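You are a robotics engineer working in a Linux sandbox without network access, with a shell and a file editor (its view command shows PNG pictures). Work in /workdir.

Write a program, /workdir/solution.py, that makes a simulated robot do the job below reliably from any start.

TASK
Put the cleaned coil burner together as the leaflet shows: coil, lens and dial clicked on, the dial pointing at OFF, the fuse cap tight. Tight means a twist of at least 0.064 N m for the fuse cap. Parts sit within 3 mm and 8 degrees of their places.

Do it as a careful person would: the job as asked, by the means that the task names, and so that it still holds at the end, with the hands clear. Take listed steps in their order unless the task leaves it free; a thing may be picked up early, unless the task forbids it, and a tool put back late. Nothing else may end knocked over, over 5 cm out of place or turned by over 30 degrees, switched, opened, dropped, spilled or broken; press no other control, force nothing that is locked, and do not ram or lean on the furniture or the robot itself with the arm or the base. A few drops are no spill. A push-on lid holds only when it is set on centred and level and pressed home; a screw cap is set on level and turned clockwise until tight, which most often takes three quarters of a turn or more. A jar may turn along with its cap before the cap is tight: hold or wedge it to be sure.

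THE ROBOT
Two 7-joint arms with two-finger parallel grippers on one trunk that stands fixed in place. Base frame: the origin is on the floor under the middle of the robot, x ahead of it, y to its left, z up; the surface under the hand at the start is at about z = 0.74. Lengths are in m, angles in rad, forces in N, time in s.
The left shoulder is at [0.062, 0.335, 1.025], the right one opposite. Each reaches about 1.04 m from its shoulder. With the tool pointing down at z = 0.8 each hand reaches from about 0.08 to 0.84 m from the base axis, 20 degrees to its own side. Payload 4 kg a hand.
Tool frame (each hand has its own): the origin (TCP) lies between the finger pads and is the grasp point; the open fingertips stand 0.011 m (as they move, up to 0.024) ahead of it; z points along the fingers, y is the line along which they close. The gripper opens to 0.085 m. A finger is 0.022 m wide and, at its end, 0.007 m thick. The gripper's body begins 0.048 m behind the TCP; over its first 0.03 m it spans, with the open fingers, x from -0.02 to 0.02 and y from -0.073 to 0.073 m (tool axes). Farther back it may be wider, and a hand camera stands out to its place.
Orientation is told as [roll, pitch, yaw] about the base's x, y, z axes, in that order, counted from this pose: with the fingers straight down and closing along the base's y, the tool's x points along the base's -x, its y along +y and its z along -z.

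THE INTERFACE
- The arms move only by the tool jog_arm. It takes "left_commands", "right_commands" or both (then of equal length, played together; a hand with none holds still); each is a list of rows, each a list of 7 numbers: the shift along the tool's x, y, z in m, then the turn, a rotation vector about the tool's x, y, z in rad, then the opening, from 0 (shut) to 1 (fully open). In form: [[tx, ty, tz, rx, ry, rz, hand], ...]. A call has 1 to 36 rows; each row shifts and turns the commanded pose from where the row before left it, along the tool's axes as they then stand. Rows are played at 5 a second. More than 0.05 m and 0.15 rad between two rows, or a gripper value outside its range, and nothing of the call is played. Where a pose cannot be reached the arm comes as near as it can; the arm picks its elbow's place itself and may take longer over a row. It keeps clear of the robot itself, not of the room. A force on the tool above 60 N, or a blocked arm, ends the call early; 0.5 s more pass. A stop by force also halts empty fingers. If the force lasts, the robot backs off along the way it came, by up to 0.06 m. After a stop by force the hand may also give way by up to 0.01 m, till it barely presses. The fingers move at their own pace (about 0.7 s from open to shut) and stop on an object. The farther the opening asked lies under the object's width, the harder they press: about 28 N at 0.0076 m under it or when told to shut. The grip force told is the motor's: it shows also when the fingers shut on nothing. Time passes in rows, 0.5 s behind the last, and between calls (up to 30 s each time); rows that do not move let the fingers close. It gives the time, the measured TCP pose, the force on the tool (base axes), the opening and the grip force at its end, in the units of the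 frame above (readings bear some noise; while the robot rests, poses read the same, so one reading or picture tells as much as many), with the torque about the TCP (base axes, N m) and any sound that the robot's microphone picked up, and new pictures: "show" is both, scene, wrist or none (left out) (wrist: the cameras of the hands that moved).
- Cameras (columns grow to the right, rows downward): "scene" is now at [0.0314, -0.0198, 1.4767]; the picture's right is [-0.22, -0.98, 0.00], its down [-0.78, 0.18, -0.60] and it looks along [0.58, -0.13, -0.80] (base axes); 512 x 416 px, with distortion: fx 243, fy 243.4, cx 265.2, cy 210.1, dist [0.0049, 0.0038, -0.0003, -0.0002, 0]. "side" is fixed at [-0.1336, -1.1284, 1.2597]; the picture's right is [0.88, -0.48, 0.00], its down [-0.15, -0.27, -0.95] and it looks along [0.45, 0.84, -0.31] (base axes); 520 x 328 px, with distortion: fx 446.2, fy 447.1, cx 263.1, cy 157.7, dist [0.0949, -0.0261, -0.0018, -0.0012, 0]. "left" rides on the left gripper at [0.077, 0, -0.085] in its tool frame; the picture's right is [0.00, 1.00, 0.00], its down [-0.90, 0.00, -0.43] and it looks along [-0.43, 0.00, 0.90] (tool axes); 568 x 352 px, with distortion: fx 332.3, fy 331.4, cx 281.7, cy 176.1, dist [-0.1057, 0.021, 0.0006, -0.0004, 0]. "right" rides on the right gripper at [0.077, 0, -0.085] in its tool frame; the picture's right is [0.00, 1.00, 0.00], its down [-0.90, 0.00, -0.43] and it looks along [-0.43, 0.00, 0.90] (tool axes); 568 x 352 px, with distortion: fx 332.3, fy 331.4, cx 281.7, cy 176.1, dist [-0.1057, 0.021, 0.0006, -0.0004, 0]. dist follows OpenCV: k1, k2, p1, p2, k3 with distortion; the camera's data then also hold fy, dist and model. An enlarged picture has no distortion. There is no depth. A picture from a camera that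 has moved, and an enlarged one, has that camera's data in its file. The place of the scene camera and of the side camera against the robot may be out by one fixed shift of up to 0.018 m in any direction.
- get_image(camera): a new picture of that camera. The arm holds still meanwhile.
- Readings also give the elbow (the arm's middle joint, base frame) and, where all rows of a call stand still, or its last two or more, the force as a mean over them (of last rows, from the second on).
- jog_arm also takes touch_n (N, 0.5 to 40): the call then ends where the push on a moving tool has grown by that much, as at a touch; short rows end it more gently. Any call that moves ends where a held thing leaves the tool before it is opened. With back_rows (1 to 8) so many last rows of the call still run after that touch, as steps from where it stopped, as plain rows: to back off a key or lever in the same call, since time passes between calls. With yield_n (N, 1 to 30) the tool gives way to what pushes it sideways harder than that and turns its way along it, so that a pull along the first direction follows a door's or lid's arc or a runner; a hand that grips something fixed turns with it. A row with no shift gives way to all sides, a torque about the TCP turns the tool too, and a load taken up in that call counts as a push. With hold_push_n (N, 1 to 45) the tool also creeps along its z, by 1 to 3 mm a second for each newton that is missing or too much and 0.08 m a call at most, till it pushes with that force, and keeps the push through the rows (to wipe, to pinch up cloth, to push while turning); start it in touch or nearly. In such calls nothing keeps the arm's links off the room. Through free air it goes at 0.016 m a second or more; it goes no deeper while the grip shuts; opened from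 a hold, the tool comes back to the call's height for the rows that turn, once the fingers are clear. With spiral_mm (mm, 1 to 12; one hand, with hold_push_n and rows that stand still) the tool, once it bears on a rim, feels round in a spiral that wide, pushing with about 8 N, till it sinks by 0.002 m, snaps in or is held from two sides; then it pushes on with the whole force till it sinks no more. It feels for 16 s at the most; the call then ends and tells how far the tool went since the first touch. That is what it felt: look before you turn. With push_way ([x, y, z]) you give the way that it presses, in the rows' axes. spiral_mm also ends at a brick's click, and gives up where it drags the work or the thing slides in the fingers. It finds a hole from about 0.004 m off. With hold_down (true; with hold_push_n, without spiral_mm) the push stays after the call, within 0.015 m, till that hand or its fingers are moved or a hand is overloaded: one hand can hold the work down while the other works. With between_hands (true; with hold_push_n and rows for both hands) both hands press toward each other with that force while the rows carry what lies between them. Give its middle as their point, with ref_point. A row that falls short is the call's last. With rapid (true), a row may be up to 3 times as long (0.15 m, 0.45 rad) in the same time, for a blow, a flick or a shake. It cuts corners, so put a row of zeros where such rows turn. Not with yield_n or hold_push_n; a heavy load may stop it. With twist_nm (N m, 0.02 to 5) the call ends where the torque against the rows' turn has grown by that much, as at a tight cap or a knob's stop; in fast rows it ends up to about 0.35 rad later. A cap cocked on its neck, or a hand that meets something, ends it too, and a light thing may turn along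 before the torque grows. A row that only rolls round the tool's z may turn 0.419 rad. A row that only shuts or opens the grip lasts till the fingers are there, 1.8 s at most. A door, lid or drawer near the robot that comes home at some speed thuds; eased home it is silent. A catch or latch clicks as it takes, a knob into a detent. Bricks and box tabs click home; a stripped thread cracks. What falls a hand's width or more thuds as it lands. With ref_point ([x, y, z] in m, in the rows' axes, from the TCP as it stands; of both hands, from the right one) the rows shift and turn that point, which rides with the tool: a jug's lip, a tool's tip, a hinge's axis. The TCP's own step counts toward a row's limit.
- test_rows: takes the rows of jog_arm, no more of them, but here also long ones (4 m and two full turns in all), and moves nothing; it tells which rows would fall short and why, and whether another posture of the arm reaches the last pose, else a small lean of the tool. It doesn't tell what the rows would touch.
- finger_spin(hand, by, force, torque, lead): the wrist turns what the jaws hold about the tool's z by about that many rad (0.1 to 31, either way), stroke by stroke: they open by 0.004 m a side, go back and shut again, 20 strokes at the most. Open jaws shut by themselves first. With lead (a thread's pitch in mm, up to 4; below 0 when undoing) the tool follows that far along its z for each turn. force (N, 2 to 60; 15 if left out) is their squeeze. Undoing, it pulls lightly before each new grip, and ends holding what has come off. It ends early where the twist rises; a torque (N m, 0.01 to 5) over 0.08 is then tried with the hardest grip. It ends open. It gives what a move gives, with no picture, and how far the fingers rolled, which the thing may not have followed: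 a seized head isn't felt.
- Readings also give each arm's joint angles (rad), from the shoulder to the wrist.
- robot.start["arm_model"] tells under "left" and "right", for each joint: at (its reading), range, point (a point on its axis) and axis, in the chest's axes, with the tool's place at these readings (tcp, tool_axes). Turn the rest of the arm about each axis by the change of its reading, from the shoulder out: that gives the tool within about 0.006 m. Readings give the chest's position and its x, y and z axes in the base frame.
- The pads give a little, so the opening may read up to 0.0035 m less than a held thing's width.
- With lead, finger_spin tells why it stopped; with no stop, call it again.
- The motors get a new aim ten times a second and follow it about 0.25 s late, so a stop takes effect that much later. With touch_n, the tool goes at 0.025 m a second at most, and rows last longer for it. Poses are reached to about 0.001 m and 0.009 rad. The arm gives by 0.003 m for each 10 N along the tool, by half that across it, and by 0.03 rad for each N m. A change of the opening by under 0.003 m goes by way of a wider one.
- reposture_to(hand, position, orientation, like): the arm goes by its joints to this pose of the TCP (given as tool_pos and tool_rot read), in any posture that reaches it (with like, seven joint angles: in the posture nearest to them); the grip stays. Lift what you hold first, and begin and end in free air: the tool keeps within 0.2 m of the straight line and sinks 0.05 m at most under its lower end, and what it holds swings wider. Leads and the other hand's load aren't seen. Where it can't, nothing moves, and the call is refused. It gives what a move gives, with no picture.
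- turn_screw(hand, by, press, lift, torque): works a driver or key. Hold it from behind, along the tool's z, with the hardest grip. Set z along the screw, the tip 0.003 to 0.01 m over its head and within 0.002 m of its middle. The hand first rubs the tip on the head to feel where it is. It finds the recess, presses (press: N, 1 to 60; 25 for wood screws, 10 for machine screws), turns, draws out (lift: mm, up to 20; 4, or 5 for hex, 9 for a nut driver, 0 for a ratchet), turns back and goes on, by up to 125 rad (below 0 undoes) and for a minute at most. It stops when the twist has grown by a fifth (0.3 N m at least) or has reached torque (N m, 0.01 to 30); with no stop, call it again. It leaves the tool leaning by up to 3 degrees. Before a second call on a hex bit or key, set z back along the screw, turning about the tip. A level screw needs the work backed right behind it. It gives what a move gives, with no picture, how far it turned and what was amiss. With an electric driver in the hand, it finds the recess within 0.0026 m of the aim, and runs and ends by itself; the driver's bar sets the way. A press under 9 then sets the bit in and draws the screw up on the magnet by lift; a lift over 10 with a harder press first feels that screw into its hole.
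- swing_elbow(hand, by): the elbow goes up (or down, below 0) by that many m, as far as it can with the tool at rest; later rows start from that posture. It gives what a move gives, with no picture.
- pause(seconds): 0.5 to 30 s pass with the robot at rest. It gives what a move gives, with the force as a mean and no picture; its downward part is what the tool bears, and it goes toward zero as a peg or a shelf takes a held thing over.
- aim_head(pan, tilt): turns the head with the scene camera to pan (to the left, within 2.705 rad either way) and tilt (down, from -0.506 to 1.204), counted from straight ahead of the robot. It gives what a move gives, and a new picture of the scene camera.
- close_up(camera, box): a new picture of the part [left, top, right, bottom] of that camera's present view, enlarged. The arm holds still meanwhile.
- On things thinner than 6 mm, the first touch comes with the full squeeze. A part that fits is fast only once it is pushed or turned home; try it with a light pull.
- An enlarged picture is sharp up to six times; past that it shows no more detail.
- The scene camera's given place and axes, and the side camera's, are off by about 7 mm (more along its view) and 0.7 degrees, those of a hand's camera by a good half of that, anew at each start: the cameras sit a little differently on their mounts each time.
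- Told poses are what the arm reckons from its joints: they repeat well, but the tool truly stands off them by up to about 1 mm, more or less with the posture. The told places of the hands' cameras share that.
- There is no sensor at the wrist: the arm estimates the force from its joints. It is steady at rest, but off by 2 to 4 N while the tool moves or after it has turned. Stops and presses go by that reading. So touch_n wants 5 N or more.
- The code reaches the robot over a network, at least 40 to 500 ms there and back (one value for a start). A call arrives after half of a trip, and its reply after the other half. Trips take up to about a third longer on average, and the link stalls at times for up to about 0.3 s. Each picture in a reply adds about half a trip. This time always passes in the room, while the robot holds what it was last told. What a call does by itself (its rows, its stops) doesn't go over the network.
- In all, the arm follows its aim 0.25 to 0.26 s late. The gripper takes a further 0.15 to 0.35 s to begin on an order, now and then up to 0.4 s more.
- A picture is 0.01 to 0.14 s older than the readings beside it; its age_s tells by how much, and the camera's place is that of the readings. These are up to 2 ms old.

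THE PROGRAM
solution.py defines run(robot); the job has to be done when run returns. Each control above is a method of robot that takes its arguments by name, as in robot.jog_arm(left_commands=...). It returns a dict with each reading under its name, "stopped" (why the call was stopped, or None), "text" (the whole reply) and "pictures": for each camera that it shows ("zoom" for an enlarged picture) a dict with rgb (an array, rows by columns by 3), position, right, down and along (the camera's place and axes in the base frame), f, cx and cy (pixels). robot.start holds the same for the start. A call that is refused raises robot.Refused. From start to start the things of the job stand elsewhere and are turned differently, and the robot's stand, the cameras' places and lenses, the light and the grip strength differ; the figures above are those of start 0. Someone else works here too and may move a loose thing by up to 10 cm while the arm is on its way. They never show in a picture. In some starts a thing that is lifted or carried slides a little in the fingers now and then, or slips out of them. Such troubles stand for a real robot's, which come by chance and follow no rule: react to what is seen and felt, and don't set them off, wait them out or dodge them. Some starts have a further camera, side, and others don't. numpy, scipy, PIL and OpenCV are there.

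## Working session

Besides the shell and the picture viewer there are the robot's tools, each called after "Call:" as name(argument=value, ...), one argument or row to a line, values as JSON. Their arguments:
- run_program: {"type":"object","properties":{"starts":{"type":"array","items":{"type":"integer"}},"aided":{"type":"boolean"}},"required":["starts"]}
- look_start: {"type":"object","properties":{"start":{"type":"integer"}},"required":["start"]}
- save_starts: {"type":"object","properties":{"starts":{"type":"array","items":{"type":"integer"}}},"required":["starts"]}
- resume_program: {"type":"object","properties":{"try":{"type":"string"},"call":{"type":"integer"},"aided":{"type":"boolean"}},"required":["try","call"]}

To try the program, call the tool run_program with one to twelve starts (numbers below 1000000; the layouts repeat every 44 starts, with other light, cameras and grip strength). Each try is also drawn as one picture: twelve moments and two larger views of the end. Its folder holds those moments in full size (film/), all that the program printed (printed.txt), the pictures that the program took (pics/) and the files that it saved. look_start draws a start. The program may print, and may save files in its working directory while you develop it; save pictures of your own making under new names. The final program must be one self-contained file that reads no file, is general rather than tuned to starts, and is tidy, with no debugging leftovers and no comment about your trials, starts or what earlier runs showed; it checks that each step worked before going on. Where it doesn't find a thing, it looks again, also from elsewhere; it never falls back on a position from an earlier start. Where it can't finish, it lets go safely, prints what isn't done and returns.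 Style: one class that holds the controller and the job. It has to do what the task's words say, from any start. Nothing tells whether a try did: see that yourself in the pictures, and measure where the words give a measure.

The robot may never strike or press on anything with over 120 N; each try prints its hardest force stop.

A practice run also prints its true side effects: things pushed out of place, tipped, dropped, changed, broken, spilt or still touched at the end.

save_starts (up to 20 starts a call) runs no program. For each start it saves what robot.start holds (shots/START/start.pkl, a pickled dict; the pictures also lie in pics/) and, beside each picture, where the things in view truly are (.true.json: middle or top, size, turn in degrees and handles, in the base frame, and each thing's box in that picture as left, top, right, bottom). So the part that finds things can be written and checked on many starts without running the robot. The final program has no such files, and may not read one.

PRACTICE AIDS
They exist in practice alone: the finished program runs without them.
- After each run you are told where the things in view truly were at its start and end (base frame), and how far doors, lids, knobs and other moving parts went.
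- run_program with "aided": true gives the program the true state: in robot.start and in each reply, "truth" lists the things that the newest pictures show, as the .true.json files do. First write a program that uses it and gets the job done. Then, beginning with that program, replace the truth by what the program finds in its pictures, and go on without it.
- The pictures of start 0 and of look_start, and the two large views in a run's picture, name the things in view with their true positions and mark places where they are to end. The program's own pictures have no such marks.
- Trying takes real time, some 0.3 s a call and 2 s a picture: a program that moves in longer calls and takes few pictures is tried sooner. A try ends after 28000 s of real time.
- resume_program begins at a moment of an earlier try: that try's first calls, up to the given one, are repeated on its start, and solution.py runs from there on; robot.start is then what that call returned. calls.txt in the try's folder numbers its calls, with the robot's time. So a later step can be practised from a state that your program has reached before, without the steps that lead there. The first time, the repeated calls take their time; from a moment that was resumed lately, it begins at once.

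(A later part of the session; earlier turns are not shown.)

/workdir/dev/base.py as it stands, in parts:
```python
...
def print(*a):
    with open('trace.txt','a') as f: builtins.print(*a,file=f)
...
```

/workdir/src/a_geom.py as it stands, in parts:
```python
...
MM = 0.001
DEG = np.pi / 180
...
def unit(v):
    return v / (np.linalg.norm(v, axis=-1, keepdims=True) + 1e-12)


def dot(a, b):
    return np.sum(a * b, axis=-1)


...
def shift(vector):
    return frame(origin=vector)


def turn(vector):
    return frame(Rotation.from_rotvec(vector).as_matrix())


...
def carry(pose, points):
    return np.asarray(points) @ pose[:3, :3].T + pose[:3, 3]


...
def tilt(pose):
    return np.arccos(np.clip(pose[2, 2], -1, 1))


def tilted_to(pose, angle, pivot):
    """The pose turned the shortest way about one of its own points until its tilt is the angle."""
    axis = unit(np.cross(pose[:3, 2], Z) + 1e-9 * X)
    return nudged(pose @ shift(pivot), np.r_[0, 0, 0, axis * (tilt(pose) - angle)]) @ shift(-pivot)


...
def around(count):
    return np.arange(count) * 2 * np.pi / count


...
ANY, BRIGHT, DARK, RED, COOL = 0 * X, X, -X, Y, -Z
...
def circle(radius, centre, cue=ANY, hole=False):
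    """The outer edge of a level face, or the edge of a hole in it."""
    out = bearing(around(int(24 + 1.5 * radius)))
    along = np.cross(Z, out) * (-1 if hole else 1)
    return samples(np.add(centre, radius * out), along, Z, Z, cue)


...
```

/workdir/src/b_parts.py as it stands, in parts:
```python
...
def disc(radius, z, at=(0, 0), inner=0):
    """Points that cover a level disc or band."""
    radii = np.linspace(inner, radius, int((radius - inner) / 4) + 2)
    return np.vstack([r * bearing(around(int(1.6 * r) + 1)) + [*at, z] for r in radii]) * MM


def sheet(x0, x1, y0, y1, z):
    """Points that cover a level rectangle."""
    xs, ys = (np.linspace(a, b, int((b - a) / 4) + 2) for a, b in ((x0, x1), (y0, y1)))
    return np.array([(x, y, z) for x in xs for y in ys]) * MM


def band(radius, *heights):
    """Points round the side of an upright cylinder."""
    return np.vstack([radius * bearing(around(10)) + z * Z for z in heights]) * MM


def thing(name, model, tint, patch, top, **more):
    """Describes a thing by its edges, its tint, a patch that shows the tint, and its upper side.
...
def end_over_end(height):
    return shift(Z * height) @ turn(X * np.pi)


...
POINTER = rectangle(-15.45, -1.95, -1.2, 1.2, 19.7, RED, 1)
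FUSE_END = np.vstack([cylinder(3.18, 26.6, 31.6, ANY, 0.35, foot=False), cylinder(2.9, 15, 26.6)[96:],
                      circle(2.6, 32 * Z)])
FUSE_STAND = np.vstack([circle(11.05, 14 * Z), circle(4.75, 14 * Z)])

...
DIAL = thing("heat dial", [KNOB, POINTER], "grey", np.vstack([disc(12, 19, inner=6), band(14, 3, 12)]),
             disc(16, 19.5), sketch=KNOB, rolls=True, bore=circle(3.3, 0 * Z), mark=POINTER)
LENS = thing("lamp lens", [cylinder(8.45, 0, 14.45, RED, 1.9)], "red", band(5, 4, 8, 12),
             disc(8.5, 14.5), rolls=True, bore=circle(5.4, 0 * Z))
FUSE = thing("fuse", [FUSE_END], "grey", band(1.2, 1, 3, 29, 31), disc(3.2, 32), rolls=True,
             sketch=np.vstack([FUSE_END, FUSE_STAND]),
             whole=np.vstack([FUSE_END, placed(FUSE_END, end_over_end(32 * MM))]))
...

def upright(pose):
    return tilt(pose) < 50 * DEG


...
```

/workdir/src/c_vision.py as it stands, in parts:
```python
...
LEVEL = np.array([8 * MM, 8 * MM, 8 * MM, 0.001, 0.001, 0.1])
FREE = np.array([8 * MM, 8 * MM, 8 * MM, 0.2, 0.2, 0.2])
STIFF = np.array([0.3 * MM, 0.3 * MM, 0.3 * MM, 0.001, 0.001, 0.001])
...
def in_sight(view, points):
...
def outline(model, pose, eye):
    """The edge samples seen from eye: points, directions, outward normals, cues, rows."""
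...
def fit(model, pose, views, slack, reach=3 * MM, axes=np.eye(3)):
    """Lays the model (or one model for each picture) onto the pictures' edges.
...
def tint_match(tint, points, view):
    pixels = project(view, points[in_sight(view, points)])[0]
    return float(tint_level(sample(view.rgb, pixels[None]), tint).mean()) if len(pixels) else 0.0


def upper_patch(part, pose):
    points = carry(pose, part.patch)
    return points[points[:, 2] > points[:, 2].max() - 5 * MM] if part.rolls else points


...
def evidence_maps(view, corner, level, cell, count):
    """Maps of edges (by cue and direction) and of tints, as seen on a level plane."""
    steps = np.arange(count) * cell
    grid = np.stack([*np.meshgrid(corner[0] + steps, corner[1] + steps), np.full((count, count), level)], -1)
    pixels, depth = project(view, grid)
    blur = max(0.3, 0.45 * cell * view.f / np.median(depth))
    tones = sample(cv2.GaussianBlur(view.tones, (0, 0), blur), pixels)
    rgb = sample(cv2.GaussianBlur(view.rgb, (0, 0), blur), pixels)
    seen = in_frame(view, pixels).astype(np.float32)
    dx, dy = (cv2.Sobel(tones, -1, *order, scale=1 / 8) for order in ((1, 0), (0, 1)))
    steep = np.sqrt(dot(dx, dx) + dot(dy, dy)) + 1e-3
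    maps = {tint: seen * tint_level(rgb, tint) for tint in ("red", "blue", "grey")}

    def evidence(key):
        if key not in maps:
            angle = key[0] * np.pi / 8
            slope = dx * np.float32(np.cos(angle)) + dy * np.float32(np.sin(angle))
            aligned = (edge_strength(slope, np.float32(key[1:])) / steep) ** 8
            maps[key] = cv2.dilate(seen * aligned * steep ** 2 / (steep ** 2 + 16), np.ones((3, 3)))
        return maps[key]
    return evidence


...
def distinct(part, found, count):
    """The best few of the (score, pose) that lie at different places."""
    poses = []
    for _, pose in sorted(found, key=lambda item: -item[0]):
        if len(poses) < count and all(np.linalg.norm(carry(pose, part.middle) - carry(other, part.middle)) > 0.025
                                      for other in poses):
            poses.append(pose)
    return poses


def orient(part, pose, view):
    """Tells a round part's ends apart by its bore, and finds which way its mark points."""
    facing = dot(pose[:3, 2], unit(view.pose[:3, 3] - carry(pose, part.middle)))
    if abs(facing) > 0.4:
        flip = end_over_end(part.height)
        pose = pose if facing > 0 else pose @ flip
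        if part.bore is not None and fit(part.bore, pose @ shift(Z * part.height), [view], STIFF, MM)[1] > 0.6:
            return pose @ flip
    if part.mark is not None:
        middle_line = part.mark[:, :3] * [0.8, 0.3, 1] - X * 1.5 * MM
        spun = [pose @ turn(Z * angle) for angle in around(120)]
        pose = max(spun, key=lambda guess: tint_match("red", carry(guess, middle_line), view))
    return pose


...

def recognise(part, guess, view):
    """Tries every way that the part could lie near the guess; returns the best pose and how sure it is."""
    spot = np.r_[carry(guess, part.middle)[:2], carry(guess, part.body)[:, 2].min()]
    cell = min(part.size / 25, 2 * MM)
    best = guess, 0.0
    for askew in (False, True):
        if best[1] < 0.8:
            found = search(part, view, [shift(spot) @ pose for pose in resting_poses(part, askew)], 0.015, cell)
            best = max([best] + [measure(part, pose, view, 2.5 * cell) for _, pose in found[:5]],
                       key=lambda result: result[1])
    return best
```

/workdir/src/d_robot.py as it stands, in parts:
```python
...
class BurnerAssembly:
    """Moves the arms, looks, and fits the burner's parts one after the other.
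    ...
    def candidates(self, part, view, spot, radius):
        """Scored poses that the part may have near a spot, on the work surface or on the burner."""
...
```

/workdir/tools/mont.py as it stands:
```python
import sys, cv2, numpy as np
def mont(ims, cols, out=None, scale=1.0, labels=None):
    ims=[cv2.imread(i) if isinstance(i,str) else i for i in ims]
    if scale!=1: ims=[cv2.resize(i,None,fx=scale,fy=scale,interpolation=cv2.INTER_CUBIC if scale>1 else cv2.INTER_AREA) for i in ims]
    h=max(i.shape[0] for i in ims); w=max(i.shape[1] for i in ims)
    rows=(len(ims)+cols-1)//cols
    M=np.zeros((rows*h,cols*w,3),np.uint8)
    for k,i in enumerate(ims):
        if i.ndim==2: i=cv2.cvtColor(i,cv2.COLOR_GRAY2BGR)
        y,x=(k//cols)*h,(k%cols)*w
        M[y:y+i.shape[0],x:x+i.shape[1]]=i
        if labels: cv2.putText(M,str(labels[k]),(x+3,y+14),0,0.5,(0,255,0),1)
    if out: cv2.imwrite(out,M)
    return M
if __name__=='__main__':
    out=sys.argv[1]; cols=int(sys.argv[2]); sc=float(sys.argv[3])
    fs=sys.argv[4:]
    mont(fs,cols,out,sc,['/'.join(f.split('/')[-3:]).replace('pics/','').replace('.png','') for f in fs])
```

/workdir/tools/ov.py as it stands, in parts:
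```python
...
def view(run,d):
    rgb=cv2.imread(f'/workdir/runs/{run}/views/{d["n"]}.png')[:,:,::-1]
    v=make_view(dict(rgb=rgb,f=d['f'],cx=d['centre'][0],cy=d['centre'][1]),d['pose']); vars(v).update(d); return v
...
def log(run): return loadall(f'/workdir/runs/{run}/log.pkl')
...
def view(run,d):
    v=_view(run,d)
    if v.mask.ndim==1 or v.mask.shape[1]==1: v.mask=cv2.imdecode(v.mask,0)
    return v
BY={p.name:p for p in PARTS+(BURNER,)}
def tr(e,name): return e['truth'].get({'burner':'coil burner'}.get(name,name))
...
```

View /workdir/v/a.png

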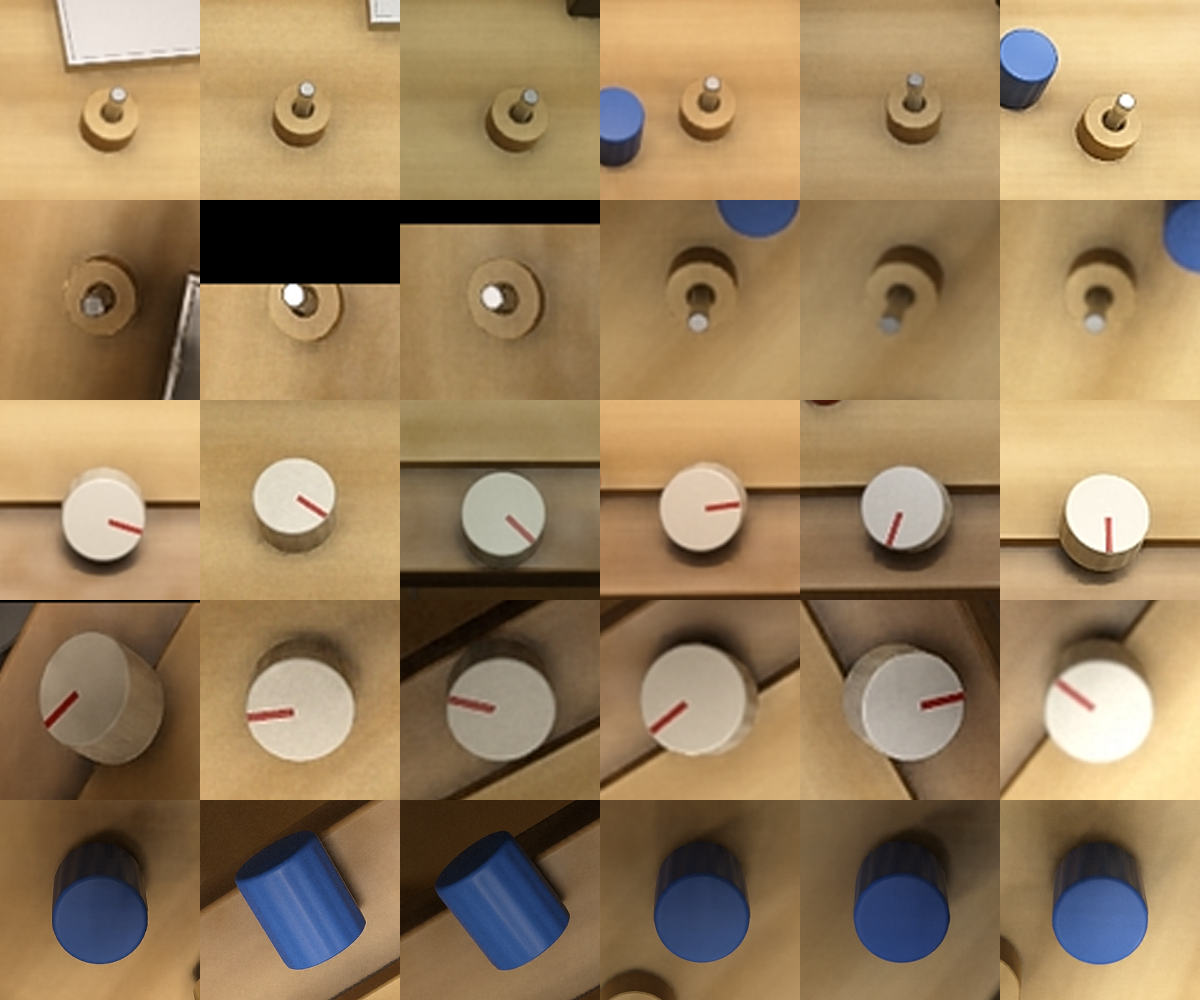

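```bash
cd /workdir && python3 - <<'E'
s=open('src/c_vision.py').read()
s=s.replace('''            maps[key] = cv2.dilate(seen * aligned * steep ** 2 / (steep ** 2 + 16), np.ones((3, 3)))
''','''            edges = cv2.dilate(seen * aligned * steep ** 2 / (steep ** 2 + 16), np.ones((3, 3)))
            maps[key] = edges * (1 - cv2.blur(edges, (25, 25)))
''')
s=s.replace('"""Maps of edges (by cue and direction) and of tints, as seen on a level plane."""','"""Maps of tints and of edges (by cue and direction; less amid clutter), as seen on a level plane."""')
a=s.index("def orient("); b=s.index("def recognise(")
s=s[:a]+'''def facing(part, pose, view):
    """From -1 (the part's underside faces the camera) to 1 (its top does)."""
    return dot(pose[:3, 2], unit(view.pose[:3, 3] - carry(pose, part.middle)))


def orient(part, pose, view):
    """Tells a round part's ends apart by its bore, and finds which way its mark points."""
    if abs(facing(part, pose, view)) > 0.4:
        flip = end_over_end(part.height)
        pose = pose if facing(part, pose, view) > 0 else pose @ flip
        if part.bore is not None and fit(part.bore, pose @ shift(Z * part.height), [view], STIFF, MM)[1] > 0.6:
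            return pose @ flip
    if part.mark is not None:
        spun = [pose @ turn(Z * angle) for angle in around(120)]
        pose = max(spun, key=lambda guess: tint_match("red", carry(guess, part.mark), view))
    return pose


def colour_match(part, pose, view):
    level = tint_match(part.tint, upper_patch(part, pose), view)
    if part.mark is not None and facing(part, pose, view) > 0.4:
        level = min(level, tint_match("red", carry(pose, part.mark), view))
    return min(1, 0.4 + level)


def measure(part, pose, view, reach):
    """Refines a resting part's rough pose; returns it and, from 0 to 1, how sure that is."""
    pose, _ = fit(part.sketch if upright(pose) else part.whole, pose, [view], FREE, reach)
    if part.rolls:
        pose = orient(part, pose, view)
    model = part.model if upright(pose) else part.whole
    pose, share = fit(model, pose, [view], FREE, 1.5 * MM)
    rest = np.round(tilt(pose) / (np.pi / 2)) * np.pi / 2
    flat, flat_share = fit(model, tilted_to(pose, rest, part.middle), [view], LEVEL, 1.5 * MM)
    pose, share = (flat, flat_share) if flat_share > 0.9 * share else (pose, 0.9 * share)
    seen = in_sight(view, outline(model, pose, view.pose[:3, 3]).point).mean()
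    return pose, share * min(1, 3 * seen) * colour_match(part, pose, view)


'''+s[b:]
s=s.replace('''    poses = []
    for _, pose in sorted(found, key=lambda item: -item[0]):
        if len(poses) < count and all(np.linalg.norm(carry(pose, part.middle) - carry(other, part.middle)) > 0.025
                                      for other in poses):
            poses.append(pose)
    return poses
''','''    best = []
    for score, pose in sorted(found, key=lambda item: -item[0]):
        if len(best) < count and all(apart(part, pose, other) > 0.025 for _, other in best):
            best.append((score, pose))
    return best
''')
open('src/c_vision.py','w').write(s)
s=open('src/b_parts.py').read()
s=s.replace("mark=POINTER)","mark=sheet(-13, -4, -0.6, 0.6, 19.7))")
s=s.replace('''FUSE_STAND = np.vstack([circle(11.05, 14 * Z), circle(4.75, 14 * Z)])''','''FUSE_STAND = np.vstack([circle(11.05, 14 * Z), circle(4.75, 14 * Z, DARK)])''')
s=s.replace('''FUSE = thing("fuse", [FUSE_END], "grey", band(1.2, 1, 3, 29, 31), disc(3.2, 32), rolls=True,
             sketch=np.vstack([FUSE_END, FUSE_STAND]),''','''FUSE = thing("fuse", [FUSE_END, FUSE_STAND], "grey", band(1.2, 0.5, 31.5), disc(3.2, 32), rolls=True, fitted=FUSE_END,''')
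s=s.replace('''def upright(pose):''','''def apart(part, pose, other):
    return np.linalg.norm(carry(pose, part.middle) - carry(other, part.middle))


def upright(pose):''')
open('src/b_parts.py','w').write(s)
E
cat > tools/t1.py <<'E'
exec(open('/workdir/tools/ov.py').read())
a=BurnerAssembly.__new__(BurnerAssembly)
for s in (10,14,16,18,19,5):
    run=f'010_start{s}'; L=log(run)
    for name in sys.argv[1:]:
        p=BY[name]; t=np.array(tr(L[-1],name)['centre']); F=[]; V={}
        for e in [e for e in L if e['kind']=='cand' and e['part']==name and 'tool' not in e['view']]:
            a.places=e['places']; v=view(run,e['view'])
            for sc,pose in a.candidates(p,v,e['spot'],e['radius']): F.append((sc,pose)); V[id(pose)]=v
        print(s,name,*[f"| {sc:.2f} m{measure(p,pose,V[id(pose)],3*MM)[1]:.2f} d{np.linalg.norm((carry(pose,p.middle)-t)[:2])*1000:.0f} t{tilt(pose)/DEG:.0f}" for sc,pose in distinct(p,F,5)])
E
OMP_NUM_THREADS=1 python3 tools/t1.py fuse "heat dial" "drip bowl" "lamp lens" "heating coil" | sort -k2,3 -s
```

```text
10 drip bowl | 0.51 m0.83 d6 t0 | 0.49 m0.38 d264 t0 | 0.35 m0.21 d606 t0 | 0.35 m0.40 d399 t0 | 0.27 m0.26 d573 t0
14 drip bowl | 0.49 m0.82 d7 t0 | 0.48 m0.45 d251 t0 | 0.37 m0.36 d450 t0 | 0.36 m0.28 d597 t0 | 0.29 m0.34 d595 t0
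16 drip bowl | 0.52 m0.55 d12 t0 | 0.47 m0.38 d293 t0 | 0.38 m0.41 d496 t0 | 0.34 m0.27 d485 t0 | 0.33 m0.25 d556 t0
18 drip bowl | 0.49 m0.50 d282 t0 | 0.46 m0.74 d5 t0 | 0.36 m0.38 d485 t0 | 0.36 m0.25 d642 t0 | 0.28 m0.27 d610 t0
19 drip bowl | 0.49 m0.44 d255 t0 | 0.47 m0.75 d6 t0 | 0.39 m0.39 d434 t0 | 0.38 m0.26 d599 t0 | 0.32 m0.23 d576 t0
5 drip bowl | 0.47 m0.56 d12 t0 | 0.47 m0.41 d302 t0 | 0.37 m0.49 d532 t0 | 0.29 m0.27 d638 t0 | 0.26 m0.37 d525 t0
10 fuse | 0.58 m0.73 d154 t90 | 0.56 m0.67 d176 t90 | 0.52 m0.45 d204 t0 | 0.51 m0.75 d101 t90 | 0.48 m0.83 d6 t0
14 fuse | 0.57 m0.64 d181 t90 | 0.56 m0.71 d157 t90 | 0.54 m0.78 d3 t0 | 0.50 m0.74 d204 t90 | 0.48 m0.76 d418 t90
16 fuse | 0.60 m0.68 d153 t90 | 0.55 m0.60 d174 t90 | 0.55 m0.83 d9 t0 | 0.52 m0.79 d247 t90 | 0.51 m0.69 d99 t90
18 fuse | 0.57 m0.77 d177 t90 | 0.56 m0.71 d156 t90 | 0.54 m0.80 d4 t0 | 0.51 m0.71 d202 t90 | 0.48 m0.46 d208 t90
19 fuse | 0.55 m0.76 d158 t90 | 0.53 m0.71 d200 t90 | 0.51 m0.84 d5 t0 | 0.49 m0.49 d114 t0 | 0.48 m0.52 d292 t90
5 fuse | 0.58 m0.60 d153 t90 | 0.58 m0.83 d9 t0 | 0.52 m0.53 d201 t90 | 0.52 m0.63 d174 t90 | 0.50 m0.76 d99 t90
10 heat dial | 0.66 m0.90 d10 t0 | 0.57 m0.23 d508 t90 | 0.56 m0.16 d235 t90 | 0.53 m0.17 d472 t90 | 0.45 m0.37 d248 t90
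14 heat dial | 0.71 m0.89 d3 t0 | 0.56 m0.17 d181 t90 | 0.54 m0.20 d465 t90 | 0.52 m0.20 d442 t90 | 0.46 m0.13 d98 t90
16 heat dial | 0.69 m0.35 d10 t0 | 0.58 m0.17 d257 t0 | 0.52 m0.17 d496 t90 | 0.50 m0.14 d530 t90 | 0.47 m0.60 d261 t90
18 heat dial | 0.68 m0.82 d7 t0 | 0.56 m0.16 d240 t90 | 0.56 m0.77 d280 t90 | 0.53 m0.28 d476 t90 | 0.52 m0.20 d508 t90
19 heat dial | 0.66 m0.83 d9 t0 | 0.57 m0.10 d240 t90 | 0.53 m0.21 d508 t90 | 0.46 m0.67 d175 t90 | 0.44 m0.15 d363 t0
5 heat dial | 0.67 m0.85 d7 t0 | 0.55 m0.16 d225 t90 | 0.55 m0.18 d515 t90 | 0.45 m0.18 d423 t90 | 0.44 m0.22 d415 t90
10 heating coil | 0.55 m0.72 d2 t0 | 0.32 m0.17 d161 t0 | 0.32 m0.17 d170 t0 | 0.28 m0.21 d396 t0 | 0.27 m0.19 d205 t0
14 heating coil | 0.58 m0.75 d2 t0 | 0.34 m0.21 d232 t0 | 0.32 m0.19 d224 t0 | 0.30 m0.25 d188 t0 | 0.28 m0.29 d454 t0
16 heating coil | 0.55 m0.65 d13 t0 | 0.31 m0.21 d220 t0 | 0.31 m0.16 d215 t0 | 0.29 m0.22 d255 t0 | 0.28 m0.23 d385 t0
18 heating coil | 0.54 m0.71 d6 t0 | 0.33 m0.20 d224 t0 | 0.32 m0.17 d214 t0 | 0.27 m0.18 d151 t0 | 0.26 m0.28 d480 t0
19 heating coil | 0.56 m0.75 d5 t0 | 0.32 m0.16 d199 t0 | 0.32 m0.16 d201 t0 | 0.31 m0.30 d429 t0 | 0.29 m0.18 d216 t0
5 heating coil | 0.53 m0.78 d10 t0 | 0.34 m0.20 d244 t0 | 0.32 m0.21 d243 t0 | 0.30 m0.26 d529 t0 | 0.27 m0.17 d266 t0
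10 lamp lens | 0.68 m0.90 d7 t0 | 0.44 m0.47 d495 t90 | 0.39 m0.50 d357 t90 | 0.32 m0.39 d406 t90 | 0.32 m0.38 d384 t90
14 lamp lens | 0.72 m1.00 d5 t0 | 0.54 m0.60 d539 t90 | 0.43 m0.56 d462 t90 | 0.39 m0.51 d339 t90 | 0.32 m0.41 d287 t90
16 lamp lens | 0.73 m1.00 d1 t0 | 0.40 m0.61 d317 t90 | 0.38 m0.47 d251 t90 | 0.37 m0.45 d311 t90 | 0.28 m0.31 d308 t90
18 lamp lens | 0.69 m0.90 d2 t0 | 0.54 m0.58 d560 t90 | 0.46 m0.48 d455 t90 | 0.39 m0.53 d322 t90 | 0.25 m0.31 d587 t90
19 lamp lens | 0.70 m1.00 d2 t0 | 0.61 m0.62 d541 t90 | 0.25 m0.47 d566 t90 | 0.23 m0.34 d564 t90 | 0.22 m0.23 d306 t90
5 lamp lens | 0.71 m0.98 d8 t0 | 0.44 m0.63 d469 t90 | 0.39 m0.50 d351 t90 | 0.34 m0.41 d388 t90 | 0.32 m0.42 d298 t90
```

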